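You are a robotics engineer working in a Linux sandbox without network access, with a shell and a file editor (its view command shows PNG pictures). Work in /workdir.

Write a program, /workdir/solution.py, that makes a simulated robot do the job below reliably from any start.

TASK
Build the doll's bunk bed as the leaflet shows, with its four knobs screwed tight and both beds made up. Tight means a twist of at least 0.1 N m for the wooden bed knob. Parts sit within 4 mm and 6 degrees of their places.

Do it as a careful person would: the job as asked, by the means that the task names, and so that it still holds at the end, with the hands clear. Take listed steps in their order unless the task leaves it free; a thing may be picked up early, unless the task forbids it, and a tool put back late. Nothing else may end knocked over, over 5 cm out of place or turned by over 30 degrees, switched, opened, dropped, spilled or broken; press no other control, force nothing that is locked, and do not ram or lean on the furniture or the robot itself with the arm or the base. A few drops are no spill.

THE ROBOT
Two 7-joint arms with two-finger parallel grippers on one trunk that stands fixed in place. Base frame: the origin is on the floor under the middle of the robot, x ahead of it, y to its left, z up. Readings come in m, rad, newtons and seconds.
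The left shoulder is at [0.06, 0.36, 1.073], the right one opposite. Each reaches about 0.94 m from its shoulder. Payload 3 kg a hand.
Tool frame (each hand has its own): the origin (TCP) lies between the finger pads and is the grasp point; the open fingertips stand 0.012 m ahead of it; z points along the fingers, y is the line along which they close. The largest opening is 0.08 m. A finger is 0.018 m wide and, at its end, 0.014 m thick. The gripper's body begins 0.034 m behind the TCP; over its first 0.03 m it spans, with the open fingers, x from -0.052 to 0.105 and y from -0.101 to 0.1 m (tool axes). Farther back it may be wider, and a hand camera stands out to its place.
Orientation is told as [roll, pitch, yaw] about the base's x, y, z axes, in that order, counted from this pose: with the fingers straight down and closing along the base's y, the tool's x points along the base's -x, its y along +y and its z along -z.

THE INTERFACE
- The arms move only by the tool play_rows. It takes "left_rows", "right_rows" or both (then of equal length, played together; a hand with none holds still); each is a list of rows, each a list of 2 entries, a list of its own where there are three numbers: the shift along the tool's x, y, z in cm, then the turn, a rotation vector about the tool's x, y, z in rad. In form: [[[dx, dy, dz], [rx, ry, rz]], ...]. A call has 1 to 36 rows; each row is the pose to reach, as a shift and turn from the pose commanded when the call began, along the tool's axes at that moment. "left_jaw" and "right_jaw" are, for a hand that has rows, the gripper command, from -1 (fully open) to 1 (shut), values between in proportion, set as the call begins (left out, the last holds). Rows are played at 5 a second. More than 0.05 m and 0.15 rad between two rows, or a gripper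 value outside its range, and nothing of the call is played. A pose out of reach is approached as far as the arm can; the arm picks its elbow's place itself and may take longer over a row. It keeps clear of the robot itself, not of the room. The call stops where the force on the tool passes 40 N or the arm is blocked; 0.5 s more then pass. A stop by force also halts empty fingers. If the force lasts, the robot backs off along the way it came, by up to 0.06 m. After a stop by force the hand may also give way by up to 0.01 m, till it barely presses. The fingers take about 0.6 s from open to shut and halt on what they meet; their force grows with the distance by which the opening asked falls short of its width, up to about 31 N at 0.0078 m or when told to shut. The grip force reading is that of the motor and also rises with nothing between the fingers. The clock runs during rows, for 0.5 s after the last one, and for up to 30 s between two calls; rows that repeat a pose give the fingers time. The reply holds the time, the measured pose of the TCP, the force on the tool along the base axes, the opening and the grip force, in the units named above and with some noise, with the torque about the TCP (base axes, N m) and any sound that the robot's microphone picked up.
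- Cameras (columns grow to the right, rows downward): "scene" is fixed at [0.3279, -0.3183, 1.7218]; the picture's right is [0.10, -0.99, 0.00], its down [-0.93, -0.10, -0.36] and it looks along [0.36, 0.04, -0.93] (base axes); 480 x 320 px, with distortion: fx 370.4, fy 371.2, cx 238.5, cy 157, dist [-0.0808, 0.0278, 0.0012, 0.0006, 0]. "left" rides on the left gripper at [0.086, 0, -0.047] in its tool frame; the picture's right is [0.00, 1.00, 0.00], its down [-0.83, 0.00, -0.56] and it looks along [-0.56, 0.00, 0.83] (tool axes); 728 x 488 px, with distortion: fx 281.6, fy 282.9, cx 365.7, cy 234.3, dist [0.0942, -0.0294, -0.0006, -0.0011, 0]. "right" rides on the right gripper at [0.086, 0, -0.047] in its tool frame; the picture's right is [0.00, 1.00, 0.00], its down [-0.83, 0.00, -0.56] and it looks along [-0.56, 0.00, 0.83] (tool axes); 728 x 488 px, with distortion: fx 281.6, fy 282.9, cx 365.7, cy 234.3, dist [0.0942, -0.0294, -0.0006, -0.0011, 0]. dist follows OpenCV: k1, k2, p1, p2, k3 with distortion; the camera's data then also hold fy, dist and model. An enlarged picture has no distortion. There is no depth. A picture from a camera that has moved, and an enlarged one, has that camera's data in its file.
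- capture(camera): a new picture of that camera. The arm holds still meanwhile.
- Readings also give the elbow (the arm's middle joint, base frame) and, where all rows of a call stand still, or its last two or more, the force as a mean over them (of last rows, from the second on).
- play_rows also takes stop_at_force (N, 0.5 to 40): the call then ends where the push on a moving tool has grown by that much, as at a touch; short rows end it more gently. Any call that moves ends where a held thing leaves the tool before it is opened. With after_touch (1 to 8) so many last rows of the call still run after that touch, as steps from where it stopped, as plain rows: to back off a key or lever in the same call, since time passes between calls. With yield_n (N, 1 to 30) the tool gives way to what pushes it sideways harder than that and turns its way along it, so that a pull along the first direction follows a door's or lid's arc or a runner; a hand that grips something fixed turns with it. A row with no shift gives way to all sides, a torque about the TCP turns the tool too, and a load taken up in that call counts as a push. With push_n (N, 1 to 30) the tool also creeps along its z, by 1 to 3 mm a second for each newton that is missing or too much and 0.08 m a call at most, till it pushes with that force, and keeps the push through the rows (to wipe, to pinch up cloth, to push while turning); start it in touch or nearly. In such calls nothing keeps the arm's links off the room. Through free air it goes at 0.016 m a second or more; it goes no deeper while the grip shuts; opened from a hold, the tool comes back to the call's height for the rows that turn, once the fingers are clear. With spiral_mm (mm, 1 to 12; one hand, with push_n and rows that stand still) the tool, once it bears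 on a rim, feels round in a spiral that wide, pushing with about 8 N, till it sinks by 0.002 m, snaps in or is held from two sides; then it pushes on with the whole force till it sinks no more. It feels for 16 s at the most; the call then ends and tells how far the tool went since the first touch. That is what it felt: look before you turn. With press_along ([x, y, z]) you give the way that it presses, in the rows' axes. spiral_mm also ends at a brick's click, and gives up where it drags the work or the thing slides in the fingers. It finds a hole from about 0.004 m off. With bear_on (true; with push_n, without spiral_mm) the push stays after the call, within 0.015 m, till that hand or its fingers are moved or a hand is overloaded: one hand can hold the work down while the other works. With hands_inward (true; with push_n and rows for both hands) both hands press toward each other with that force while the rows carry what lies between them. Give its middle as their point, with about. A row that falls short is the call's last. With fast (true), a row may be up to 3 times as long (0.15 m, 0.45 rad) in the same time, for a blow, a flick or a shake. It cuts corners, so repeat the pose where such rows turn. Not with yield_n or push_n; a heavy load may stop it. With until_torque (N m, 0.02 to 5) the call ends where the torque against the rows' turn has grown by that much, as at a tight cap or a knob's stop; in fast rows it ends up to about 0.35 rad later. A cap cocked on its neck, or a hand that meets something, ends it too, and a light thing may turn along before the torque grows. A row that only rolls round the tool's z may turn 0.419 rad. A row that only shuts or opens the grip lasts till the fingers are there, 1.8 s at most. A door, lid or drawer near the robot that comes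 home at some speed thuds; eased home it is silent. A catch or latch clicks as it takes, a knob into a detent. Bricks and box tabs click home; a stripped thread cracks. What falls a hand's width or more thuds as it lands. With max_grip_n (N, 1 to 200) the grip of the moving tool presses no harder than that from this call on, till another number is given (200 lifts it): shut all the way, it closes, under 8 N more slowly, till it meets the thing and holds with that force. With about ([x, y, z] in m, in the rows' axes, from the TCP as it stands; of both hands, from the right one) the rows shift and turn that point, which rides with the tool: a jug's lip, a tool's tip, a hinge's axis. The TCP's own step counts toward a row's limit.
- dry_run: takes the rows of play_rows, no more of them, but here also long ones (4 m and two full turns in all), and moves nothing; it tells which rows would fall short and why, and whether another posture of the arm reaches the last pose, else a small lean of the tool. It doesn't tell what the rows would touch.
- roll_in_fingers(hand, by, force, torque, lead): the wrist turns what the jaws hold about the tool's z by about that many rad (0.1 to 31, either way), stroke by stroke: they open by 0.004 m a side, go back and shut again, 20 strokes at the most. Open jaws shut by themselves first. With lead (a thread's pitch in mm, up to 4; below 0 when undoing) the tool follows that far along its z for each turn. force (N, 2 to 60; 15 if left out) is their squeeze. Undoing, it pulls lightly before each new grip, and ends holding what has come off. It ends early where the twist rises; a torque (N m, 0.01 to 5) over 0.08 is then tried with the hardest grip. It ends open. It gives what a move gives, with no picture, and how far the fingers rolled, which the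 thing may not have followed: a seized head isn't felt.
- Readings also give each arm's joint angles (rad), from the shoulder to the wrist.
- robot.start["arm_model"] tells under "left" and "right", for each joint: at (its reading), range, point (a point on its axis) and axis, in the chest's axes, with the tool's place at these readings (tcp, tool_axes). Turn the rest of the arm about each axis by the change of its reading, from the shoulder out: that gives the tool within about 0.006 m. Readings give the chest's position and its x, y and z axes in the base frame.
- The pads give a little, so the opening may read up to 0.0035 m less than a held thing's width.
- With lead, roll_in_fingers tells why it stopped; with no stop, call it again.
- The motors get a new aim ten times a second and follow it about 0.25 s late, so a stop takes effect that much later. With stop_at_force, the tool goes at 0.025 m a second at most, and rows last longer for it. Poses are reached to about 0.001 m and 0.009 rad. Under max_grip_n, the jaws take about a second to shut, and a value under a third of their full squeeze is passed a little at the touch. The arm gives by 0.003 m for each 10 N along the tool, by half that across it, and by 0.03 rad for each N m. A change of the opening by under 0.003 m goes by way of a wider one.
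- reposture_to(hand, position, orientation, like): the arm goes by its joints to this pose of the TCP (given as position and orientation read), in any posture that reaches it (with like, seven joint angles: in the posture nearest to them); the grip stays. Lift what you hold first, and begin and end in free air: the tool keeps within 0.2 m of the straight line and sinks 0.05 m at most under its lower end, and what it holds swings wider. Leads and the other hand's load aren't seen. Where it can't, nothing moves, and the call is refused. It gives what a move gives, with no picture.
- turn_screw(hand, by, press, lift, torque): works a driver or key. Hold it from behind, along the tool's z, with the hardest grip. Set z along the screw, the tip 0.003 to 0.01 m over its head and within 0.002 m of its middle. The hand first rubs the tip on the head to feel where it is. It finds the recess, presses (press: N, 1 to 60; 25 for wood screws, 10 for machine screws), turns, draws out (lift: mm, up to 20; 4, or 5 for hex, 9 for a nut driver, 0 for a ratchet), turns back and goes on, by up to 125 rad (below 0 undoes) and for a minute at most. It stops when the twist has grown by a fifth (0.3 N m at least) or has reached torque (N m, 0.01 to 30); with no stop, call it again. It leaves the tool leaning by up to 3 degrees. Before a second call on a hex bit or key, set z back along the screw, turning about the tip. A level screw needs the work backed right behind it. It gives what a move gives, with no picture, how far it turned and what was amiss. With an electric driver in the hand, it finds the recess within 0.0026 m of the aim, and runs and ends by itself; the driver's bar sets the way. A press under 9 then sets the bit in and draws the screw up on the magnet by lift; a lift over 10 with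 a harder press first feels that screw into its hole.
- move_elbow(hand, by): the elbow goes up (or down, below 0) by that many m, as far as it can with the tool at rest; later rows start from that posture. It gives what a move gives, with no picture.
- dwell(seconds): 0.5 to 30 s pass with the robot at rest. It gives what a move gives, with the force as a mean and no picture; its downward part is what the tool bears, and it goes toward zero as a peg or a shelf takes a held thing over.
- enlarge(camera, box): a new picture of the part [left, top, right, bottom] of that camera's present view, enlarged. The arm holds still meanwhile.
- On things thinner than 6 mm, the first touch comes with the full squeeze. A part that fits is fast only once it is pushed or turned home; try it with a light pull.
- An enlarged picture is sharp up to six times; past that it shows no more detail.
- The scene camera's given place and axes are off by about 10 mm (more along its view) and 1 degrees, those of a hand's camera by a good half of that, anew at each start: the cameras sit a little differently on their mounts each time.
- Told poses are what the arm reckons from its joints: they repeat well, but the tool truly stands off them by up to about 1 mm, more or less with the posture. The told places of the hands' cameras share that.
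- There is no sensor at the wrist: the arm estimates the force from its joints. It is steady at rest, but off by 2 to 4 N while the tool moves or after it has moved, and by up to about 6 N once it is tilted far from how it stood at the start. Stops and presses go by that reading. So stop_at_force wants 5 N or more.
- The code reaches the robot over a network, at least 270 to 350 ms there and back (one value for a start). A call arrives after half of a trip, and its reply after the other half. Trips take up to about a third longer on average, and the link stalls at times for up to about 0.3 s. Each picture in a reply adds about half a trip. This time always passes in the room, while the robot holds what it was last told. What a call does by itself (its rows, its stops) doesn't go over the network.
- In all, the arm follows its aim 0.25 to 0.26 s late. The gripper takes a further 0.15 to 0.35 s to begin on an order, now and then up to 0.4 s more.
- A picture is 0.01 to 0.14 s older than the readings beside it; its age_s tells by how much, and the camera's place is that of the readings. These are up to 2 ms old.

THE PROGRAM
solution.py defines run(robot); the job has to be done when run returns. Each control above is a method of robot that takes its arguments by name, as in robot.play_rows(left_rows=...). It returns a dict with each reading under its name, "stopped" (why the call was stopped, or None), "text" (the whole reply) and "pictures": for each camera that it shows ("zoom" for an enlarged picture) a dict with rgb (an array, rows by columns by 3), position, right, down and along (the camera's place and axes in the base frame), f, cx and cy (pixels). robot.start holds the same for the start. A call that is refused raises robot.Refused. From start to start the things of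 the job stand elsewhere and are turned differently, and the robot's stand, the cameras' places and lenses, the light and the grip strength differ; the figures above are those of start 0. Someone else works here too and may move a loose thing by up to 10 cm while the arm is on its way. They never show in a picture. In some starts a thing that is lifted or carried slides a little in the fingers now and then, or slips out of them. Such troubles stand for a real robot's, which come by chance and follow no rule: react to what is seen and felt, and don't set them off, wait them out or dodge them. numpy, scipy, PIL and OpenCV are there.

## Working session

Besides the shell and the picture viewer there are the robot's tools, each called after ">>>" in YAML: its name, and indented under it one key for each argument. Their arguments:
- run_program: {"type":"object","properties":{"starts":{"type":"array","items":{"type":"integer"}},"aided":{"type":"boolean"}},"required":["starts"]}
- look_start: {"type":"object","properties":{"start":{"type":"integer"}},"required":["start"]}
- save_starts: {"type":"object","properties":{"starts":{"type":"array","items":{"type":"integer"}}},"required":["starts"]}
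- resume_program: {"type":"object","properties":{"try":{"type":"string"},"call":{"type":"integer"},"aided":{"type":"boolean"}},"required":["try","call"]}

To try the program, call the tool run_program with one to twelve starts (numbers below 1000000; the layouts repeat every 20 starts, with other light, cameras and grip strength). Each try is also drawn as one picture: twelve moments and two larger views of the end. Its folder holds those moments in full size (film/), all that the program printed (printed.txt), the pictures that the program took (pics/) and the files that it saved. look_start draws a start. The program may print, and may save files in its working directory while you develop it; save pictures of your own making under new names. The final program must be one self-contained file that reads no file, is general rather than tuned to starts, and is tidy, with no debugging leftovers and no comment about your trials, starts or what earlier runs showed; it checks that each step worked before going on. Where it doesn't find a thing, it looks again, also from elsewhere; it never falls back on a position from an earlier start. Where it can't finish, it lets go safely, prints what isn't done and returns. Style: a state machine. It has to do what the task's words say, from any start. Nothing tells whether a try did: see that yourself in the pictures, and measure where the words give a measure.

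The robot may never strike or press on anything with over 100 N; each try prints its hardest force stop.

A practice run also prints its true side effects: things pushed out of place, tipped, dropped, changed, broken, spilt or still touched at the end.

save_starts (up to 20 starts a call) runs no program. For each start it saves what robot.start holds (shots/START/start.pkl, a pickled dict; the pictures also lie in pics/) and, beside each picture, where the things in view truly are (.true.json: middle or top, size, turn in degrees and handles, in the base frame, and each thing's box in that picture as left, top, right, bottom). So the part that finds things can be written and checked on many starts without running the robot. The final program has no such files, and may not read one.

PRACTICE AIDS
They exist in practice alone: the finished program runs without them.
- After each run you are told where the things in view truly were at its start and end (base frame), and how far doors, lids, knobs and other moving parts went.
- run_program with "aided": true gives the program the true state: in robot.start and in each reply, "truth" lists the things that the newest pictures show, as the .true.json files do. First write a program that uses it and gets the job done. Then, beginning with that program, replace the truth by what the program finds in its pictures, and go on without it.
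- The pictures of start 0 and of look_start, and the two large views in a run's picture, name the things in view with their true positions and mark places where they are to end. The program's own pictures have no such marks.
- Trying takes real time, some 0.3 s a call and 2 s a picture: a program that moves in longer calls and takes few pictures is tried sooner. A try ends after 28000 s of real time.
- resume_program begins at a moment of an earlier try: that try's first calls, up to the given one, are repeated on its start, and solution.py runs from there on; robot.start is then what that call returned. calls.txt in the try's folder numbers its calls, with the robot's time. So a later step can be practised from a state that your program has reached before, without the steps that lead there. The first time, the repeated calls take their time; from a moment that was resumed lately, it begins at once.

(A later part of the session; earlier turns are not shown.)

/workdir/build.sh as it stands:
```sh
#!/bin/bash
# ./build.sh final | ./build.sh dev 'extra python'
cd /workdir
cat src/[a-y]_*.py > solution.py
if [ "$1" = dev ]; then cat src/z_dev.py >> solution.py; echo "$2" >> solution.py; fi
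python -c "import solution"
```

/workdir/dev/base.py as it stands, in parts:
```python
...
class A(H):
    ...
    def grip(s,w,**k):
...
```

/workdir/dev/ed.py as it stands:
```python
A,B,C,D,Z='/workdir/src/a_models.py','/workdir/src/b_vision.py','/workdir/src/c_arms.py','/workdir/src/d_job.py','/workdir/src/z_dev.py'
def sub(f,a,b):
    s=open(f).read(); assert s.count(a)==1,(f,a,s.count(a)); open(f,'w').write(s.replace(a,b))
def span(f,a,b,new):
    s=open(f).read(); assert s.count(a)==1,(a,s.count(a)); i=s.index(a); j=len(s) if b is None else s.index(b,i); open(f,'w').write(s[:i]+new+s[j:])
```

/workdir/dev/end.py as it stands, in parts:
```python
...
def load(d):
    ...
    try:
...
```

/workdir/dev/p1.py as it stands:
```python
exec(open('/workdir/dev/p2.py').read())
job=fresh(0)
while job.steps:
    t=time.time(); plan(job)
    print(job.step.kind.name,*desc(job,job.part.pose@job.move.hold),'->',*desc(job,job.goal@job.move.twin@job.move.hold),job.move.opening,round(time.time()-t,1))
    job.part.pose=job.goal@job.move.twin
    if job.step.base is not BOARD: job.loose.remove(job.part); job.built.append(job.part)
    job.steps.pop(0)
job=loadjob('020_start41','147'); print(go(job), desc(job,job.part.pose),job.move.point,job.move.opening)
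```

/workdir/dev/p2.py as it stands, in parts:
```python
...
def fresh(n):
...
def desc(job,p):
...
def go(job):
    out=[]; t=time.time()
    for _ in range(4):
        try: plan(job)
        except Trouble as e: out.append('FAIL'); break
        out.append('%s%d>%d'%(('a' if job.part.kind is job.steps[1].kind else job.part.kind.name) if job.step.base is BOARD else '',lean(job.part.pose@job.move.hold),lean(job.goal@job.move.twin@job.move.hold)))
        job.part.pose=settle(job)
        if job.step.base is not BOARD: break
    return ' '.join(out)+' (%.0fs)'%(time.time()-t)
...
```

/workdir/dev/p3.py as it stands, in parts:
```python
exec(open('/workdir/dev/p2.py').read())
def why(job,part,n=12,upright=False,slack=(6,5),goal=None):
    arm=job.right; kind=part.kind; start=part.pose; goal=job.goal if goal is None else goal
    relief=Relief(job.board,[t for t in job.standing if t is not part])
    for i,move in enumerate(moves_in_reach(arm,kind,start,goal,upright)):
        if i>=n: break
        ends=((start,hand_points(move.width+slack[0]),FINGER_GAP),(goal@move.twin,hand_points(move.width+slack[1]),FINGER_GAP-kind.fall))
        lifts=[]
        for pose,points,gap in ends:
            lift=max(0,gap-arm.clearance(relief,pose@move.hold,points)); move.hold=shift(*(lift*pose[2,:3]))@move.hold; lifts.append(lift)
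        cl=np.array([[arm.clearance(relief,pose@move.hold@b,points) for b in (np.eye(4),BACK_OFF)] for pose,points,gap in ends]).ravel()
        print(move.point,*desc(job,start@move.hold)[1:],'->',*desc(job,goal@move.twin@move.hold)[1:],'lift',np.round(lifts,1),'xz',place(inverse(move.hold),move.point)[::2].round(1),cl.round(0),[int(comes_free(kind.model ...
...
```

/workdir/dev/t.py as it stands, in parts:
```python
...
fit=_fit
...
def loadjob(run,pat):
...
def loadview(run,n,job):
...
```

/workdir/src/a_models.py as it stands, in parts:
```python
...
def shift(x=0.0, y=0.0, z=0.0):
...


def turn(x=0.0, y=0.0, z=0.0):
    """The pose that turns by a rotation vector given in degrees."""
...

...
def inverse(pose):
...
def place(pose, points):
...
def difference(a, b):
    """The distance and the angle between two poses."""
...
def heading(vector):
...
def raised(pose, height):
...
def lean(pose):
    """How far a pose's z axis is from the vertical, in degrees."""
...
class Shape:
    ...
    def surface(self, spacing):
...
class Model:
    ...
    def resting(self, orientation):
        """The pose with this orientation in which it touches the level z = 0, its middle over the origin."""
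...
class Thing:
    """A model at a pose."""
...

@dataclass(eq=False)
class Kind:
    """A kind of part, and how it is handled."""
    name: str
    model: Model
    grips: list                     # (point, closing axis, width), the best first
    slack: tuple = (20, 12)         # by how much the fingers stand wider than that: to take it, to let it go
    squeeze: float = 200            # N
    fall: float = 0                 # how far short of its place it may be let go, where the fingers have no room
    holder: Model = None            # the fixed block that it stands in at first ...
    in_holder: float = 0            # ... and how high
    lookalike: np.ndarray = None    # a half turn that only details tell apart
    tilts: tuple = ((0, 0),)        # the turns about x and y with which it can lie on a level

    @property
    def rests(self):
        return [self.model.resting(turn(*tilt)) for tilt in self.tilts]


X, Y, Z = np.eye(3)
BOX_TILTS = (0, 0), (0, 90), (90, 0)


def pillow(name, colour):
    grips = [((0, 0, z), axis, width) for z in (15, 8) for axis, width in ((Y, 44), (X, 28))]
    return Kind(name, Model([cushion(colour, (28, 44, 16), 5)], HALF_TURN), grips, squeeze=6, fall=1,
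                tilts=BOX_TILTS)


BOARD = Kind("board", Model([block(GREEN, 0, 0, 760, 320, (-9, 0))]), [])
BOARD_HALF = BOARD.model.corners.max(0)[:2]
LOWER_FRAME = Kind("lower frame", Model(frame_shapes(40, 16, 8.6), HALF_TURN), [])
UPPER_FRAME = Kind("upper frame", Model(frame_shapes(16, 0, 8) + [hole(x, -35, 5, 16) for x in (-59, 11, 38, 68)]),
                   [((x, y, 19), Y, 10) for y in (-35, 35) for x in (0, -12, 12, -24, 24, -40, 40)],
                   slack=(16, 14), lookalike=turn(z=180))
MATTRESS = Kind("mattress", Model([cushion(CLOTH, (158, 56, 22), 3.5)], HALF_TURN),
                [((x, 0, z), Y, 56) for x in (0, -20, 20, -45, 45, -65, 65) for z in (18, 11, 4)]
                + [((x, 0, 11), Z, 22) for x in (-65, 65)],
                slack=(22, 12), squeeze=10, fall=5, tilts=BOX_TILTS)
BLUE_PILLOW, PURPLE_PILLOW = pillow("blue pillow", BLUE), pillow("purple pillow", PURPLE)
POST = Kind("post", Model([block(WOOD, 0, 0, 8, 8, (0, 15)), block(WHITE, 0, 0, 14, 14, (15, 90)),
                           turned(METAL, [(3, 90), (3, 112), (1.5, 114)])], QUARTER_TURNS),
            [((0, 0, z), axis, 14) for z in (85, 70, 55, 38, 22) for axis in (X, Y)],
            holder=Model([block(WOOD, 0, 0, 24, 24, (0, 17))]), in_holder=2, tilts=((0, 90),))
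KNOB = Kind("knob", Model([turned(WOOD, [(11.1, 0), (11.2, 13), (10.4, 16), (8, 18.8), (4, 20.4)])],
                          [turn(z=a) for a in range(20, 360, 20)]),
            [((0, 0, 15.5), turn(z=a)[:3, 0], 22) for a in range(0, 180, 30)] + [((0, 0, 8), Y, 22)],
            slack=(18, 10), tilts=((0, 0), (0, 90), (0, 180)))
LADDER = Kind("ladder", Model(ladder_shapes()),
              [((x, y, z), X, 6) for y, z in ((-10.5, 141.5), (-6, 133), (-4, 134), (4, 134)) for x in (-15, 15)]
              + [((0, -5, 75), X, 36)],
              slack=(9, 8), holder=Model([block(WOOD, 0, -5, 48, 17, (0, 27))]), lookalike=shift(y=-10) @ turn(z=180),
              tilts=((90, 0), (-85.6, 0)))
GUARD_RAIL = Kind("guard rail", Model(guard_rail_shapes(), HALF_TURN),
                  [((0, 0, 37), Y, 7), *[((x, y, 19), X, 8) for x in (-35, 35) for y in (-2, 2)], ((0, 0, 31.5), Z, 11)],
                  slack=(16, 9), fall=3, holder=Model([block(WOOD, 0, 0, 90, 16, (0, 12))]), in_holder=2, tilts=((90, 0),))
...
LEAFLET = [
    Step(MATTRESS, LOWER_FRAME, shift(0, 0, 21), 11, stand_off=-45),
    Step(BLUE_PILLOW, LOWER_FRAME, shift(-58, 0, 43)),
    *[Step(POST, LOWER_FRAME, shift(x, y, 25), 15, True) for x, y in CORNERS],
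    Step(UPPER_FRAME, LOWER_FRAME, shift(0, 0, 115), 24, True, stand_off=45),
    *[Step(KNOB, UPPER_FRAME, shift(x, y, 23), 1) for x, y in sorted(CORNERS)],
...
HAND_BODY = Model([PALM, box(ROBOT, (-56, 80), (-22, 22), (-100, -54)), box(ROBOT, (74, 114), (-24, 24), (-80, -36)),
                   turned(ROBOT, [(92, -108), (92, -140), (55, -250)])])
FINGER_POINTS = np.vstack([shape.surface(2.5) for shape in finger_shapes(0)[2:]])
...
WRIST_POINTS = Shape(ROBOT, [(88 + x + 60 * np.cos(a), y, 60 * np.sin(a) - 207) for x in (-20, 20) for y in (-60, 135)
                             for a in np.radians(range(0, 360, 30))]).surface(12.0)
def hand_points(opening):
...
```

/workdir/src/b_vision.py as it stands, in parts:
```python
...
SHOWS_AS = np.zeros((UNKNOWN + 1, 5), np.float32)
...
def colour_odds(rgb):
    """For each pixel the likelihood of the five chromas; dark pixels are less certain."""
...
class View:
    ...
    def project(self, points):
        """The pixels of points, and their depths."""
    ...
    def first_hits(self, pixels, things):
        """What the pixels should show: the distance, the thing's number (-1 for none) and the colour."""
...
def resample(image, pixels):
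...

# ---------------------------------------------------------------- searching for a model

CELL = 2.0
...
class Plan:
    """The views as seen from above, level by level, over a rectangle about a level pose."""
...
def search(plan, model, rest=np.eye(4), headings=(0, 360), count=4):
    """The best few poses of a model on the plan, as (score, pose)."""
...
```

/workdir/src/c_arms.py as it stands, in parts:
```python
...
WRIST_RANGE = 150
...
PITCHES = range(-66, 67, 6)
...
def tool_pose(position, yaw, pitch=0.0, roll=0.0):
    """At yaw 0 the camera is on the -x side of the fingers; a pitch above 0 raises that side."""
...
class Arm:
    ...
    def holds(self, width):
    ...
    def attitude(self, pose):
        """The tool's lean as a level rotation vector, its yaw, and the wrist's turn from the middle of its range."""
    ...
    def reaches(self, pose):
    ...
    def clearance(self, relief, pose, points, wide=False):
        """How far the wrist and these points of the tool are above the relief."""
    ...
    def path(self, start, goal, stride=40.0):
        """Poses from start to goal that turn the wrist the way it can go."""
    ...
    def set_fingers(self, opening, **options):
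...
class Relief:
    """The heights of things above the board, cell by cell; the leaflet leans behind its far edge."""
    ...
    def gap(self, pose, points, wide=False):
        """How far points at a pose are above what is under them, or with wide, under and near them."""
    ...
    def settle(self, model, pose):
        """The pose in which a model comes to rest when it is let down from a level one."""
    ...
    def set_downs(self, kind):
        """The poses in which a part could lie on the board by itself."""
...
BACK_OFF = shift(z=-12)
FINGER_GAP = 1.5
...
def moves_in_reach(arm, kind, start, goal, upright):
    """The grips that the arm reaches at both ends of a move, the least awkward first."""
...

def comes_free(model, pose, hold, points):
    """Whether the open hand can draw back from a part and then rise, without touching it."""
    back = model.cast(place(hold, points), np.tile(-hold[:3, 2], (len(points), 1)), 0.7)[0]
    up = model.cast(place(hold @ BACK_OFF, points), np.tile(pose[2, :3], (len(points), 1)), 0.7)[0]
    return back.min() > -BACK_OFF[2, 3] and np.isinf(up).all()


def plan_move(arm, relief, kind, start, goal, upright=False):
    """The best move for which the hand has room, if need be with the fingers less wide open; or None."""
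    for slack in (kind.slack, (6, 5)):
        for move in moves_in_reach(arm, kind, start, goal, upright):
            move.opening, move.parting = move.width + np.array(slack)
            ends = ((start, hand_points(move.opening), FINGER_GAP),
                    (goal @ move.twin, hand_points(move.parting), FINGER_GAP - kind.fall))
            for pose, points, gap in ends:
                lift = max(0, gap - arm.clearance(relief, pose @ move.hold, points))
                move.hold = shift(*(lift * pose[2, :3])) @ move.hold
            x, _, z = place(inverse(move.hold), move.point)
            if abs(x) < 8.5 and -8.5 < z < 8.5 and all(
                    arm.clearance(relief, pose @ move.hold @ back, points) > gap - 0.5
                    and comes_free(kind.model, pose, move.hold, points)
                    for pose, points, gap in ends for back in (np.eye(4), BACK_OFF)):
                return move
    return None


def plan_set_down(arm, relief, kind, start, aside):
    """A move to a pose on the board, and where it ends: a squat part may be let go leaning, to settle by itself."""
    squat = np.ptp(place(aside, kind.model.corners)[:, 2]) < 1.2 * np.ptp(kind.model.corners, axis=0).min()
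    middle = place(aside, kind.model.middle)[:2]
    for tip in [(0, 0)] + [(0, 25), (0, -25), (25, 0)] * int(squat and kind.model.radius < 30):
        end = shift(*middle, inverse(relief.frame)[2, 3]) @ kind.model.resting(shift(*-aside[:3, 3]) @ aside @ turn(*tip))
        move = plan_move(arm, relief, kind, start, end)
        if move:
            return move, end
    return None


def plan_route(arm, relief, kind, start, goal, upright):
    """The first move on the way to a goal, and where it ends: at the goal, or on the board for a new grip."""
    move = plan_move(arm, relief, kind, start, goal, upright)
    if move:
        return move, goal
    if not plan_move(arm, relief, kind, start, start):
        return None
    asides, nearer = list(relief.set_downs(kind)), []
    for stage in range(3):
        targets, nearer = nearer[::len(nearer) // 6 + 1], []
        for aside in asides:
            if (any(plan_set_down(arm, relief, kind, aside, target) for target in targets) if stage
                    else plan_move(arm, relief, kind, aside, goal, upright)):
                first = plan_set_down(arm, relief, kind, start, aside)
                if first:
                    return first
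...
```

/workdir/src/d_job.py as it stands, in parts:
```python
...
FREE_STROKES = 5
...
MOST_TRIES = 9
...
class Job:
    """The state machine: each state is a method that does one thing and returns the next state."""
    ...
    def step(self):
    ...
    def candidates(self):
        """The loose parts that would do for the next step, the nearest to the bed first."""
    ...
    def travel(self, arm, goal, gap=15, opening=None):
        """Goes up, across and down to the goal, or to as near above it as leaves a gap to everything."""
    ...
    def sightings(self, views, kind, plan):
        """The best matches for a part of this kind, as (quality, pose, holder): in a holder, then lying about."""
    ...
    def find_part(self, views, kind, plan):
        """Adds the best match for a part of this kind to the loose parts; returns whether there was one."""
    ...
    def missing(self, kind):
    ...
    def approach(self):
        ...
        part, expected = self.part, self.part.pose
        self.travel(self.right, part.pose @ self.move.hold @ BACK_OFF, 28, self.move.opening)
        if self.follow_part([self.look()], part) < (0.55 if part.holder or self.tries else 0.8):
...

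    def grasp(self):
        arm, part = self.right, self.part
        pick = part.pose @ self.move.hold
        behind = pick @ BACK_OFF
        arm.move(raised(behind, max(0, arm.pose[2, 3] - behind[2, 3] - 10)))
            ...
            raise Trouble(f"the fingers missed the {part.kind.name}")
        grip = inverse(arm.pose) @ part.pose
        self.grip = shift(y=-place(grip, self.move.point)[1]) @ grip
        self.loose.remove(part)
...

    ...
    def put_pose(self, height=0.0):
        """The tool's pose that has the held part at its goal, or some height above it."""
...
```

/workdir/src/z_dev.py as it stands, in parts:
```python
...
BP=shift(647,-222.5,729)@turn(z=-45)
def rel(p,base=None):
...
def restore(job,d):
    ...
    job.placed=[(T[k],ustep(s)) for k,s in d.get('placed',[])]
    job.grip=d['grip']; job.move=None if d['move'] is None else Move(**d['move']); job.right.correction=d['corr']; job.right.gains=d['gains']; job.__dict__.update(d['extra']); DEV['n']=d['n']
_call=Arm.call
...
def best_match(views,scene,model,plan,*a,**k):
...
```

```bash
cd /workdir; cat > /tmp/q.py <<'EOF'
exec(open('/workdir/dev/p3.py').read())
def case(n,u,v,a):
    job=fresh(n); p=job.candidates()[0]; job.loose.remove(p); relief=Relief(job.board,job.standing)
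    r=POST.model.resting(turn(z=a)@turn(y=90)); p.pose=relief.settle(POST.model,BP@shift(u,v)@r); p.holder=None; job.loose.append(p)
    print('CASE',n,u,v,a,rel(p.pose)); why(job,p,6,goal=p.pose)
    asides=list(relief.set_downs(POST)); print(len(asides),'pick',bool(plan_move(job.right,relief,POST,p.pose,p.pose)))
    print([(rel(shift(*place(x,POST.model.middle)))[:2].round().tolist(),round(heading((inverse(BP)@x)[:3,2])),bool(plan_move(job.right,relief,POST,x,job.goal)),bool(plan_move(job.right,relief,POST,p.pose,x))) for x in asides])
case(5,-303,121,10); case(4,-213,97,-10)
EOF
python /tmp/q.py
```

```text
CASE 5 -303 121 10 [-359.13  111.1    24.     -7.85   89.75    7.85]
[ 0.  0. 85.] yaw 190 lean 0 wr 59 -> yaw 190 lean 0 wr 59 lift [69.5  0. ] xz [ 0.  69.5] [ 2. 14.  2. 14.] [1, 1]
[ 0.  0. 85.] yaw 190 lean 6 wr 59 -> yaw 190 lean 6 wr 59 lift [74.  0.] xz [ 7.7 73.6] [ 2. 13.  2. 13.] [1, 1]
[ 0.  0. 85.] yaw 190 lean 6 wr 59 -> yaw 190 lean 6 wr 59 lift [67.4  0. ] xz [-7. 67.] [ 2. 15.  2. 15.] [1, 1]
[ 0.  0. 70.] yaw 190 lean 0 wr 57 -> yaw 190 lean 0 wr 57 lift [63.5  0. ] xz [ 0.  63.5] [ 2. 14.  2. 14.] [1, 1]
[ 0.  0. 70.] yaw 190 lean 6 wr 57 -> yaw 190 lean 6 wr 57 lift [68.  0.] xz [ 7.1 67.6] [ 2. 13.  2. 13.] [1, 1]
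[ 0.  0. 70.] yaw 190 lean 6 wr 57 -> yaw 190 lean 6 wr 57 lift [61.4  0. ] xz [-6.4 61. ] [ 2. 13.  2. 13.] [1, 1]
29 pick False
[([-38.0, -111.0], 0, True, False), ([-38.0, -111.0], 45, False, False), ([-38.0, -111.0], 135, False, False), ([-38.0, -111.0], 180, False, False), ([-38.0, -111.0], -135, False, False), ([-38.0, -111.0], -45, True, False), ([32.0, -111.0], 0, False, False), ([32.0, -111.0], 45, False, False), ([32.0, -111.0], 135, False, False), ([32.0, -111.0], 180, True, False), ([32.0, -111.0], -135, True, False), ([32.0, -111.0], -45, True, False), ([327.0, -19.0], 0, False, False), ([327.0, -19.0], 45, False, False), ([327.0, -19.0], 135, False, False), ([327.0, -19.0], 180, False, False), ([327.0, -19.0], -135, True, False), ([327.0, -19.0], -45, False, False), ([191.0, -14.0], 0, False, False), ([191.0, -14.0], 45, False, False), ([191.0, -14.0], 135, False, False), ([191.0, -14.0], 180, False, False), ([191.0, -14.0], -135, False, False), ([191.0, -14.0], -45, True, False), ([-251.0, -20.0], 0, False, False), ([-251.0, -20.0], 45, True, False), ([-251.0, -20.0], 90, True, False), ([-251.0, -20.0], 180, False, False), ([-251.0, -20.0], -90, False, False)]
CASE 4 -213 97 -10 [-269.17  104.39   27.61   41.78   88.17   26.79]
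29 pick False
[([-38.0, -111.0], 0, True, False), ([-38.0, -111.0], 45, False, False), ([-38.0, -111.0], 135, False, False), ([-38.0, -111.0], 180, False, False), ([-38.0, -111.0], -135, False, False), ([-38.0, -111.0], -45, True, False), ([32.0, -111.0], 0, False, False), ([32.0, -111.0], 45, False, False), ([32.0, -111.0], 135, False, False), ([32.0, -111.0], 180, True, False), ([32.0, -111.0], -135, True, False), ([32.0, -111.0], -45, True, False), ([327.0, -19.0], 0, False, False), ([327.0, -19.0], 45, False, False), ([327.0, -19.0], 135, False, False), ([327.0, -19.0], 180, True, False), ([327.0, -19.0], -135, True, False), ([327.0, -19.0], -45, False, False), ([191.0, -14.0], 0, False, False), ([191.0, -14.0], 45, False, False), ([191.0, -14.0], 135, False, False), ([191.0, -14.0], 180, False, False), ([191.0, -14.0], -135, False, False), ([191.0, -14.0], -45, True, False), ([-251.0, -20.0], 0, False, False), ([-251.0, -20.0], 45, True, False), ([-251.0, -20.0], 90, True, False), ([-251.0, -20.0], 180, False, False), ([-251.0, -20.0], -90, False, False)]
```

```bash
cd /workdir; cat > dev/p5.py <<'EOF'
exec(open('/workdir/dev/p3.py').read())
mode=sys.argv[1]; rng=np.random.default_rng(1)
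_ri=Relief.__init__
def ri(self,board,things):
    _ri(self,board,things)
    if 'L' in mode:
        y,x=np.indices(self.heights.shape)-self.HALF[::-1,None,None]
        leaf=np.where(np.abs(x-10)<(245 if 'B' in mode else 215),np.clip((y-(172 if 'B' in mode else 185))*2.0,-9,260),-9)
        self.heights=np.where(y>171,leaf,self.heights).astype(np.float32)
Relief.__init__=ri
def mc(n):
    job=fresh(n); k=POST; p=job.candidates()[0]; job.loose.remove(p)
    relief=Relief(job.board,job.standing)
    while True:
        pose=shift(*p.pose[:2,3],729)@turn(z=rng.uniform(0,360))@k.rests[0]
        pose=shift(*(pose[:3,2]*(1,1,0)*rng.uniform(35,85)+rng.normal(0,5,3)*(1,1,0)))@pose
        pose=relief.settle(k.model,pose)
        if place(pose,k.model.middle)[2]<729+30 and (place(inverse(BP)@pose,k.model.corners)[:,1]<185).all(): break
    p.pose=pose; p.holder=None; job.loose.append(p); out=[]
    while job.step.kind is POST:
        r=go(job); out.append(r.split(' (')[0])
        if 'FAIL' in r: break
        job.loose.remove(job.part); job.built.append(job.part); job.steps.pop(0)
    print(n,rel(shift(*place(pose,k.model.middle)))[:3].round(),round(heading((inverse(BP)@pose)[:3,2])),'tilt',round(90-lean(pose)),'|'.join(out),flush=True)
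for i in range(24): mc(2+i%4)
EOF
(timeout 500 python dev/p5.py L > /tmp/o1.txt 2>&1 &  timeout 500 python dev/p5.py LB > /tmp/o2.txt 2>&1; wait); paste /tmp/o1.txt <(grep -o "FAIL\|$" /tmp/o2.txt) | head -30; grep -c FAIL /tmp/o1.txt /tmp/o2.txt
```

```text
2 [-208.   49.   28.] -127 tilt 18 26>58|0>0|0>0|0>0	FAIL
3 [-177.   69.   26.] -44 tilt 5 a2>4 29>59|0>0|0>0	FAIL
4 [-315.   91.   17.] -152 tilt 14 a23>38 a0>0 29>59|0>0	FAIL
5 [-304.   89.   25.] -45 tilt 3 a6>3 29>59	FAIL
2 [-126.   64.   27.] -54 tilt 6 a6>0 29>59|0>0|0>0|0>0	FAIL
3 [-153.  102.   26.] -3 tilt 13 0>0|0>0|FAIL	FAIL
4 [-332.   61.   26.] -131 tilt 20 29>39|0>0	FAIL
5 [-298.   92.   16.] -32 tilt 13 a9>7 29>59	
2 [-78. 101.   7.] -7 tilt 0 0>0|0>0|0>0|FAIL	
3 [-288.   65.    7.] -141 tilt 0 0>0|0>0|knob6>6 a0>0 48>41	
4 [-261.   32.   26.] -73 tilt 2 0>0|FAIL	
5 [-300.  103.   27.] -13 tilt 11 FAIL	
2 [-236.   90.   18.] -162 tilt 10 0>0|0>0|0>0|FAIL	
3 [-253.   77.   26.] -119 tilt 3 0>0|a6>3 29>59|0>0	
4 [-221.   93.   13.] -13 tilt 10 a0>9 29>59|0>0	
5 [-367.   35.    7.] -107 tilt 0 a0>0 29>59	
2 [-178.   32.   27.] -100 tilt 0 0>0|0>0|0>0|FAIL	
3 [-255.   85.   23.] -139 tilt 2 a12>13 29>59|0>0|0>0	
4 [-344.  153.    8.] 151 tilt 1 42>46|0>0	
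5 [-390.  100.   12.] -170 tilt 18 53>53	
2 [-138.   58.   13.] -65 tilt 10 a6>3 29>59|0>0|0>0|0>0	
3 [-186.  141.   18.] 35 tilt 13 a0>13 29>59|0>0|0>0	
4 [-258.  129.   26.] 8 tilt 7 0>0|FAIL	
5 [-343.   35.   27.] -97 tilt 0 a0>0 29>59	
/tmp/o1.txt:7
/tmp/o2.txt:7
```

```bash
cd /workdir; cat > /tmp/q.py <<'EOF'
import sys; sys.argv=['','LB']
exec(open('/workdir/dev/p5.py').read().split('def mc')[0])
def parts(arm,relief,pose,opening):
    towards=heading(place(inverse(pose),arm.shoulder)); out={}
    f=FINGER_POINTS+(0,opening/2,0)
    for name,pts in (('fing',np.vstack([f,f*(1,-1,1)])),*[(n,s.surface(9.0)) for n,s in zip(('palm','box','cam','cyl'),HAND_BODY.shapes)],('wrist',place(turn(z=towards),WRIST_POINTS))):
        g=relief.gap(pose,pts)
        if g<1.5: out[name]=round(g)
    return out
def case(n,u,v,a):
    job=fresh(n); p=job.candidates()[0]; job.loose.remove(p); relief=Relief(job.board,job.standing)
    r=POST.model.resting(turn(z=a)@turn(y=90)); p.pose=relief.settle(POST.model,BP@shift(u,v)@r); p.holder=None; job.loose.append(p)
    print('CASE',n,u,v,a,'pick',bool(plan_move(job.right,relief,POST,p.pose,p.pose)))
    seen=set()
    for m in moves_in_reach(job.right,POST,p.pose,p.pose,False):
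        pk=p.pose@m.hold; d=desc(job,pk); k=(m.point[2],d[2]//20)
        if k not in seen and abs(d[4])<15 and len(seen)<8: seen.add(k); print('  ',m.point[2],*d,parts(job.right,relief,pk,20))
case(5,-261,32,-73); case(5,-300,103,-13); case(5,-236,90,-162); case(5,-178,32,-100)
EOF
python /tmp/q.py
```

```text
CASE 5 -261 32 -73 pick False
CASE 5 -300 103 -13 pick True
   85.0 [-272.7   96.7   24. ] yaw 167 lean 0 wr 36 {'fing': -5}
   70.0 [-287.3  100.1   24. ] yaw 167 lean 0 wr 35 {'fing': -5}
   55.0 [-301.9  103.4   24. ] yaw 167 lean 0 wr 33 {'fing': -5}
   38.0 [-318.5  107.3   24. ] yaw 167 lean 0 wr 32 {}
   22.0 [-334.1  110.9   24. ] yaw 167 lean 0 wr 31 {'fing': -5}
   85.0 [-272.7   96.7   24. ] yaw -13 lean 0 wr -144 {'fing': -5}
   70.0 [-287.3  100.1   24. ] yaw -13 lean 0 wr -145 {'fing': -5}
   55.0 [-301.9  103.4   24. ] yaw -13 lean 0 wr -147 {'fing': -5}
CASE 5 -236 90 -162 pick False
CASE 5 -178 32 -100 pick False
```

```bash
cd /workdir; cat > /tmp/e.py <<'EOF'
exec(open('/workdir/dev/ed.py').read())
span(C,"@dataclass\nclass Move:","def comes_free(",'''@dataclass
class Move:
    """How a part gets from where it is to a goal in one grip."""
    hold: np.ndarray        # the tool's pose in the part's frame
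    skew: np.ndarray        # how the tool stands off that before the closing fingers have turned the part
    point: np.ndarray       # the point of the part that lies between the pads
    width: float
    twin: np.ndarray        # the one of its like orientations that it ends in
    opening: float = 0      # with which the fingers go round it ...
    parting: float = 0      # ... and leave it


def moves_in_reach(arm, kind, start, goal, upright, rolls):
    """The grips that the arm reaches at both ends of a move, the least awkward first.

    The hand rolls by one of the rolls, or with None, as far as the part does.
    """
    ends = [(twin, goal @ twin, difference(start, goal @ twin)[1]) for twin in kind.model.twins]
    options = []
    for rank, (point, axis, width) in enumerate(kind.grips):
        for closing, pitch in itertools.product(np.outer((1, -1), start[:3, :3] @ axis), [0] if upright else PITCHES):
            slant = np.degrees(np.arcsin(np.clip(closing[2], -1, 1)))
            if abs(slant) > 46:
                break
            square = tool_pose(place(start, point), heading(closing) - 90, pitch, slant)
            hold, pick_wrist = inverse(start) @ square, arm.attitude(square)[2]
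            for twin, end, swing in ends:
                put = end @ hold
                if put[2, 2] > -0.38 or upright and lean(put) > 3:
                    continue
                put_wrist = arm.attitude(put)[2]
                cost = (pitch ** 2 + lean(put) ** 2) / 300 + 0.2 * rank + (pick_wrist / 130) ** 4
                if upright:
                    cost += abs(put_wrist - WRIST_RANGE) / 5 + abs(pick_wrist - put_wrist) / 100
                else:
                    cost += (put_wrist / 130) ** 4 + swing / 30
                for roll in rolls:
                    pick = square if roll is None else tool_pose(square[:3, 3], heading(closing) - 90, pitch, roll)
                    move = Move(hold, inverse(square) @ pick, np.array(point, float), width, twin)
                    options.append((cost + (0 if roll is None else abs(roll - slant) / 5), pick, put, move))
    for _, pick, put, move in sorted(options, key=lambda option: option[0]):
        if all(map(arm.reaches, (pick, put, raised(pick, 70), raised(put, 50)))):
            yield move


''')
span(C,"def plan_move(","def plan_set_down(",'''def plan_move(arm, relief, kind, start, goal=None, upright=False):
    """The best move for which the hand has room, if need be with the fingers less wide open or askew; or None.

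    Without a goal, it is only about taking the part.
    """
    for slack, rolls in ((kind.slack, [None]), ((6, 5), [None]), (kind.slack, [0, -15, 15])):
        for move in moves_in_reach(arm, kind, start, start if goal is None else goal, upright, rolls):
            move.opening, move.parting = move.width + np.array(slack)
            ends = [(start, move.skew, hand_points(move.opening), FINGER_GAP)]
            if goal is not None:
                ends.append((goal @ move.twin, np.eye(4), hand_points(move.parting), FINGER_GAP - kind.fall))
            for pose, skew, points, gap in ends:
                lift = max(0, gap - arm.clearance(relief, pose @ move.hold @ skew, points))
                move.hold = shift(*(lift * pose[2, :3])) @ move.hold
            x, _, z = place(inverse(move.hold), move.point)
            if abs(x) < 8.5 and abs(z) < 8.5 and all(
                    arm.clearance(relief, pose @ move.hold @ skew @ back, points) > gap - 0.5
                    and comes_free(kind.model, pose, move.hold @ skew, points)
                    for pose, skew, points, gap in ends for back in (np.eye(4), BACK_OFF)):
                return move
    return None


''')
sub(C,"    if not plan_move(arm, relief, kind, start, start):","    if not plan_move(arm, relief, kind, start):")
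sub(D,"self.travel(self.right, part.pose @ self.move.hold @ BACK_OFF, 28","self.travel(self.right, part.pose @ self.move.hold @ self.move.skew @ BACK_OFF, 28")
sub(D,"        pick = part.pose @ self.move.hold\n","        pick = part.pose @ self.move.hold @ self.move.skew\n")
sub(D,"        grip = inverse(arm.pose) @ part.pose\n","        grip = self.move.skew @ inverse(arm.pose) @ part.pose\n")
sub(Z,"Move(**d['move'])","Move(**{'skew':np.eye(4),**d['move']})")
sub('/workdir/dev/p2.py',"lean(job.part.pose@job.move.hold)","lean(job.part.pose@job.move.hold@job.move.skew)")
sub('/workdir/dev/p3.py',"goal,upright)):","goal,upright,[None])):")
EOF
python /tmp/e.py; python dev/p1.py | cut -c1-110 | tail -12 | head -4;  (timeout 550 python dev/p5.py L > /tmp/o1.txt 2>&1 &  timeout 550 python dev/p5.py LB > /tmp/o2.txt 2>&1; wait); grep FAIL /tmp/o1.txt /tmp/o2.txt; wc -l /tmp/o?.txt
```

```text
post [-340.  115.   87.] yaw 90 lean 0 wr -47 -> [-89.  -8. 110.] yaw 90 lean 0 wr -21 34 0.3
upper frame [236.  60.  19.] yaw 180 lean 6 wr 89 -> [-24.  -5. 134.] yaw 180 lean 6 wr 75 26 0.6
knob [-160.    45.    20.5] yaw 30 lean 12 wr -89 -> [218.   44.   20.5] yaw 50 lean 12 wr -41 40 4.9
knob [218.   44.   15.5] yaw 140 lean 0 wr 49 -> [-89.   -8.  153.5] yaw 260 lean 0 wr 149 40 0.1
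/tmp/o1.txt:2 [-78. 101.   7.] -7 tilt 0 0>0|0>0|0>0|FAIL
/tmp/o2.txt:2 [-78. 101.   7.] -7 tilt 0 0>0|0>0|0>0|FAIL
  24 /tmp/o1.txt
  24 /tmp/o2.txt
  48 total
```

```bash
cd /workdir; grep -n "skew" src/*.py | wc -l; sed -n '/^class Relief/,/def under/p' src/c_arms.py; sed -n '/def sightings/,/def follow_held/p' src/d_job.py
```

```text
12
class Relief:
    """The heights of things above the board, cell by cell; the leaflet leans behind its far edge."""

    HALF = np.array([700, 500])

    def __init__(self, board, things):
        self.frame = inverse(board.pose)
        behind = np.arange(2 * self.HALF[1]) - self.HALF[1] - BOARD_HALF[1] - 10
        self.heights = np.tile(np.clip(behind * 2.0, -9, 260)[:, None], 2 * self.HALF[0]).astype(np.float32)
        solids = [place(self.frame @ thing.pose, shape.corners) for thing in [board, *things]
                  for shape in thing.model.shapes]
        leaflet = self.heights.copy()
        for corners in sorted(solids, key=lambda c: c[:, 2].max()):
            rim = cv2.convexHull(np.round(corners[:, :2] + self.HALF).astype(np.int32))
            cv2.fillConvexPoly(self.heights, rim, float(corners[:, 2].max()))
        self.wide = np.maximum(cv2.dilate(self.heights - np.maximum(leaflet, 0), np.ones((25, 25))), leaflet)

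    def under(self, points, heights):
    def sightings(self, views, kind, plan):
        """The best matches for a part of this kind, as (quality, pose, holder): in a holder, then lying about."""
        holders = [holder for holder in self.holders if holder.model is kind.holder]
        for holder in holders:
            if not any(part.holder is holder for part in self.loose):
                part = Thing(kind.model, raised(holder.pose, kind.in_holder))
                yield 2 * fit(views, self.scene, [part], (1, 1, 1, 2, 2, 2)) - 1.1, part.pose, holder
        if kind.holder and len(holders) < sum(step.kind is kind for step in LEAFLET):
            pair = merged([Thing(kind.holder, np.eye(4)), Thing(kind.model, shift(z=kind.in_holder))], np.eye(4))
            quality, _, pose = best_match(views, self.scene, pair, plan, headings=(0, 360 / len(kind.model.twins)))
            yield quality + 0.15, raised(pose, kind.in_holder), Thing(kind.holder, pose)
        for rest in kind.rests:
            headings = (0, 360 / len(kind.model.twins) if rest[2, 2] == 1 else 360)
            quality, _, pose = best_match(views, self.scene, kind.model, plan, rest, headings)
            yield quality, pose, None

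    def find_part(self, views, kind, plan):
        """Adds the best match for a part of this kind to the loose parts; returns whether there was one."""
        part, best = Thing(kind.model, np.eye(4), kind), 0
        for quality, pose, holder in self.sightings(views, kind, plan):
            if quality > best:
                best, part.pose, part.holder = quality, pose, holder
            if best > (0.55 if part.holder else 0.7):
                break
        if best < 0.45:
            return False
        self.loose.append(part)
        if part.holder and part.holder not in self.holders:
            self.holders.append(part.holder)
        self.follow_part(views, part)
        return True

    def missing(self, kind):
        wanted = sum(step.kind is kind and step.base is not BOARD for step in self.steps)
        return wanted - sum(part.kind is kind for part in self.loose)

    def take_stock(self, views):
        """Checks the bed and each loose part in views of the whole board, and seeks those that are not in place."""
        self.check_bed(views)
        for part in list(self.loose):
            if self.follow_part(views, part) < (0.55 if part.holder else 0.8):
                self.loose.remove(part)
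        for kind in (UPPER_FRAME, MATTRESS, BLUE_PILLOW, PURPLE_PILLOW, GUARD_RAIL, POST, LADDER, KNOB):
            while self.missing(kind) > 0:
                if not self.find_part(views, kind, Plan(views, self.board.pose, BOARD_HALF, self.standing)):
                    break

    def follow_held(self, views):
```

```bash
cd /workdir; cat > /tmp/e.py <<'EOF'
exec(open('/workdir/dev/ed.py').read())
span(C,"        behind = np.arange(2 * self.HALF[1])","        solids = [",'''        y, x = np.indices(2 * self.HALF[::-1], np.float32) - self.HALF[::-1, None, None].astype(np.float32)
        self.heights = np.clip(2 * (y - 172), -9, np.where(np.abs(x) < 255, 260, -9)).astype(np.float32)
''')
sub(B,'''# ---------------------------------------------------------------- searching for a model
''','''def colours_on(views, scene, thing, points):
    """The colours that points of a thing show in those views in which they are not hidden, and the colours due."""
    scene = [thing] + [other for other in scene if other is not thing]
    points, shown, due = place(thing.pose, points), [], []
    for view in views:
        pixels = view.project(points)[0]
        distance, owner, colour = view.first_hits(pixels, scene)
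        seen = view.holds(pixels) & (owner == 0) & (distance > np.linalg.norm(points - view.pose[:3, 3], axis=1) - 1.5)
        shown.append(resample(view.rgb, pixels[None])[0, seen])
        due.append(colour[seen])
    return np.vstack(shown), np.concatenate(due)


def likeness(views, scene, thing):
    """How far a thing shows the colours that it should, from 0 to 1."""
    shown, due = colours_on(views, scene, thing, thing.model.points[::7])
    return (colour_odds(shown) * SHOWS_AS[due]).sum() / (len(due) + 10)


# ---------------------------------------------------------------- searching for a model
''')
span(D,"        for rest in kind.rests:\n            headings =","    def find_part(",'''        for rest in kind.rests:
            quality, _, pose = best_match(views, self.scene, kind.model, plan, rest, kind.headings(rest))
            yield quality, pose, None
        if self.part and self.part.kind is kind:
            for part in self.propped(views, kind, plan):
                support = fit(views, self.scene, [part], (10, 10, 6, 8, 8, 8), reach=5)
                yield 1.8 * (support - 0.5) * likeness(views, self.scene, part), part.pose, None

    def propped(self, views, kind, plan):
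        """First guesses for a part that fell on other things: where it was last, and what its colours suggest."""
        yield Thing(kind.model, self.part.pose)
        relief = Relief(self.board, self.standing)
        for rest, height in itertools.product(kind.rests, (0, 15)):
            for _, pose in search(plan, kind.model, raised(rest, height), kind.headings(rest), count=3):
                yield Thing(kind.model, relief.settle(kind.model, pose))

''')
sub(A,'''        return [self.model.resting(turn(*tilt)) for tilt in self.tilts]
''','''        return [self.model.resting(turn(*tilt)) for tilt in self.tilts]

    def headings(self, rest):
        """The range of headings over which it looks different when it rests like this."""
        return 0, 360 / len(self.model.twins) if abs(rest[2, 2]) > 0.99 else 360
''')
EOF
python /tmp/e.py
python - <<'EOF'
import pickle
S=[6,7,8,9,10,11,12,13,14,15,18,19]
print([round(float(pickle.load(open(f'/workdir/shots/{s}/start.pkl','rb'))['pictures']['scene']['position'][0]),4) for s in S])
open('/workdir/dev/keys.txt','w').write(repr([round(float(pickle.load(open(f'/workdir/shots/{s}/start.pkl','rb'))['pictures']['scene']['position'][0]),4) for s in S]))
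EOF
cat > dev/x2.py <<'EOF'
STOP=lambda job,name: job.right.readings["t"]>TLIM
TLIM=560; MOST_TRIES=6; FREE_STROKES=0
L_=LEAFLET
SC=[[(0,'mid'),(1,'high'),(2,'lift'),(3,'lift'),(4,'mid'),(5,'end')],
    [(0,'flip'),(1,'end'),(2,'lift'),(3,'mid'),(4,'lift'),(5,'lift')],
    [(0,'end'),(1,'flip'),(2,'end'),(3,'lift'),(4,'lift'),(5,'mid')],
    [(2,'lift'),(3,'lift'),(4,'lift'),(5,'lift'),(0,'tilt')],
    [(2,'lift'),(3,None),(4,None),(5,None),(6,'mid'),(7,'tilt'),(8,'mid'),(9,'end')],
    [(2,None),(3,'lift'),(4,None),(5,None),(6,'end'),(7,'end'),(8,'tilt'),(9,'lift')],
    [(2,None),(3,None),(4,None),(5,None),(6,'tilt'),(7,'mid'),(8,'flip'),(9,'tilt')],
    [(2,None),(3,None),(4,None),(5,None),(6,None),(11,'end'),(13,'lift'),(14,'lift')],
    [(2,None),(3,None),(4,None),(5,None),(6,None),(13,'lift'),(14,'lift'),(11,'mid')],
    [(2,None),(3,None),(4,None),(5,None),(6,None),(11,None),(13,'mid'),(14,'end'),(12,'end')],
    [(2,None),(3,None),(4,None),(5,None),(6,None),(13,None),(14,'lift'),(11,'flip')],
    [(2,None),(3,None),(4,None),(5,None),(6,None),(14,'mid'),(13,'end'),(12,'mid')]]
_init=Job.__init__
def init(self,robot):
    _init(self,robot); x=float(robot.start['pictures']['scene']['position'][0])
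    i=int(np.argmin([abs(k-x) for k in KEYS])); log('SCENARIO',i,SC[i])
    DEV['drops']={id(L_[n]):m for n,m in SC[i] if m}; DEV['rng']=np.random.default_rng(i+SEED)
    mine=[L_[n] for n,_ in SC[i]]; self.steps=mine+[s for s in L_ if s not in mine]; DEV['mine']=mine
Job.__init__=init
_choose=Job.choose
def choose(self):
    self.slack_knobs=[]
    real=[s for s in self.steps if s.base is not BOARD]
    if not real or real[0] not in DEV['mine']: return self.finish
    return _choose(self)
Job.choose=choose
Job.run_down=lambda self: self.release
_carry=Job.carry
def carry(self):
    mode=DEV['drops'].pop(id(self.step),None); arm=self.right; rng=DEV['rng']; k=self.part.kind
    if mode and arm.holds(self.move.width):
        a=rng.uniform(0,2*np.pi); d=np.array([np.cos(a),np.sin(a),0])
        if k in(LADDER,GUARD_RAIL): d=BP[:3,1]*(1 if k is LADDER else rng.choice([-1,1]))
        p=arm.pose; about=lambda p,v: shift(*p[:3,3])@turn(*v)@shift(*-p[:3,3])@p
        if mode=='lift': arm.move(about(shift(*(d*5))@p,np.cross(Z,d)*(5 if k is LADDER else 2)))
        elif mode=='high': arm.move(raised(p,80))
        elif mode in('tilt','flip'):
            ax=p[:3,0] if k in(MATTRESS,UPPER_FRAME) else p[:3,1]
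            q=raised(p,30 if mode=='tilt' else 70); arm.move(q); ang=(25 if mode=='tilt' else 45)
            arm.move(next(r for r in(about(q,ax*ang),about(q,-ax*ang),q) if arm.reaches(r) and arm.clearance(Relief(self.board,self.standing),r,hand_points(80))>8 or r is q))
        else:
            end=self.put_pose(self.step.depth+8); path=arm.path(p,end,10)
            self.travel(arm,shift(*(d*10))@end if mode=='end' else raised(path[int(rng.uniform(.35,.8)*len(path))],25),gap=8)
        log('DROP',k.name,mode,rel(arm.pose@self.grip)); arm.set_fingers(self.move.width+14)
    return _carry(self)
Job.carry=carry
_gu=Job.give_up
def give_up(self):
    log('GIVEUP',self.step.kind.name)
    if self.grip is not None and self.right.holds(self.move.width): _gu(self)
    self.grip=None; self.steps=[s for s in self.steps if s.base is not BOARD]; s=self.steps.pop(0); self.tries=0
    if s.kind is UPPER_FRAME: return None
    if self.missing(s.kind)<0 and self.part in self.loose: self.loose.remove(self.part); self.holders.append(self.part)
    return self.choose
Job.give_up=give_up
_sv=Job.survey
def survey(self):
    try: return _sv(self)
    except Trouble: self.tries+=2; raise
Job.survey=survey
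_cw=Job.clear_way
def clear_way(self):
    try: return _cw(self)
    except Trouble: self.tries+=2; raise
Job.clear_way=clear_way
EOF
./build.sh dev "KEYS=$(cat dev/keys.txt); SEED=0
$(cat dev/x2.py)"
cat > /tmp/q.py <<'EOF'
exec(open('/workdir/dev/t.py').read())
import re
log=print
run='020_start40'; L=open(f'runs/{run}/log.txt').read()
job=loadjob(run,'016_choose'); views=[loadview(run,n,job) for n in (4,6,9) if os.path.exists(f'runs/{run}/v{n:03d}.pkl')] or None
print(sorted(os.path.basename(f) for f in glob.glob(f'runs/{run}/v0[01]*.pkl')))
views=[loadview(run,int(os.path.basename(f)[1:4]),job) for f in sorted(glob.glob(f'runs/{run}/v0*.pkl'))[:3]]
for t in job.loose: print(t.kind.name,round(likeness(views,job.scene,t),2),end='; ')
for k in (KNOB,POST,MATTRESS):
  p=next(t for t in job.loose if t.kind is k); job.loose.remove(p); job.part=p; t0=time.time()
  print([round(q,2) for q,_,_ in job.sightings(views,k,Plan(views,job.board.pose,BOARD_HALF,job.standing))],time.time()-t0); job.loose.append(p)
EOF
python /tmp/q.py | grep -v "  match"; python dev/p1.py | cut -c1-100 | sed -n '7,9p'
```

```text
[0.3368, -0.4225, 0.4166, 0.4148, 0.5016, 0.5586, 0.0019, 0.4879, 0.3772, 0.3525, 0.2671, 0.5051]
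['v003.pkl', 'v005.pkl', 'v007.pkl', 'v009.pkl', 'v010.pkl', 'v012.pkl', 'v013.pkl', 'v015.pkl', 'v016.pkl', 'v019.pkl']
[np.float64(0.84), np.float64(0.76), np.float64(0.77), np.float64(0.62), np.float64(0.62), np.float64(0.07), np.float64(-0.02), np.float64(0.63), np.float64(0.04), np.float64(-0.1), np.float64(0.51), np.float64(0.19), np.float64(0.17), np.float64(0.47), np.float64(0.1), np.float64(0.24), np.float64(0.53), np.float64(0.2), np.float64(0.28), np.float64(0.52), np.float64(-0.04), np.float64(0.02)] 2.5996713638305664
[np.float64(0.77), np.float64(0.21), np.float64(0.66), np.float64(-0.11), np.float64(-0.1), np.float64(-0.11), np.float64(0.02), np.float64(-0.15), np.float64(-0.06)] 2.1009719371795654
[np.float64(0.83), np.float64(0.25), np.float64(0.33), np.float64(0.82), np.float64(0.82), np.float64(0.08), np.float64(0.22), np.float64(0.81), np.float64(0.11), np.float64(0.24), np.float64(-0.03), np.float64(-0.19), np.float64(-0.14), np.float64(-0.04), np.float64(-0.12), np.float64(-0.07), np.float64(-0.07), np.float64(-0.03), np.float64(-0.18), np.float64(-0.08), np.float64(-0.18), np.float64(-0.03)] 6.2636559009552
upper frame [236.  60.  19.] yaw 180 lean 6 wr 89 -> [-24.  -5. 134.] yaw 180 lean 6 wr 75 26 0.6
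knob [-160.    45.    20.5] yaw 30 lean 12 wr -89 -> [219.   45.   20.5] yaw 50 lean 12 wr -41 40 4.
knob [219.   45.   15.5] yaw 140 lean 0 wr 49 -> [-89.   -8.  153.5] yaw 260 lean 0 wr 149 40 0.1
```

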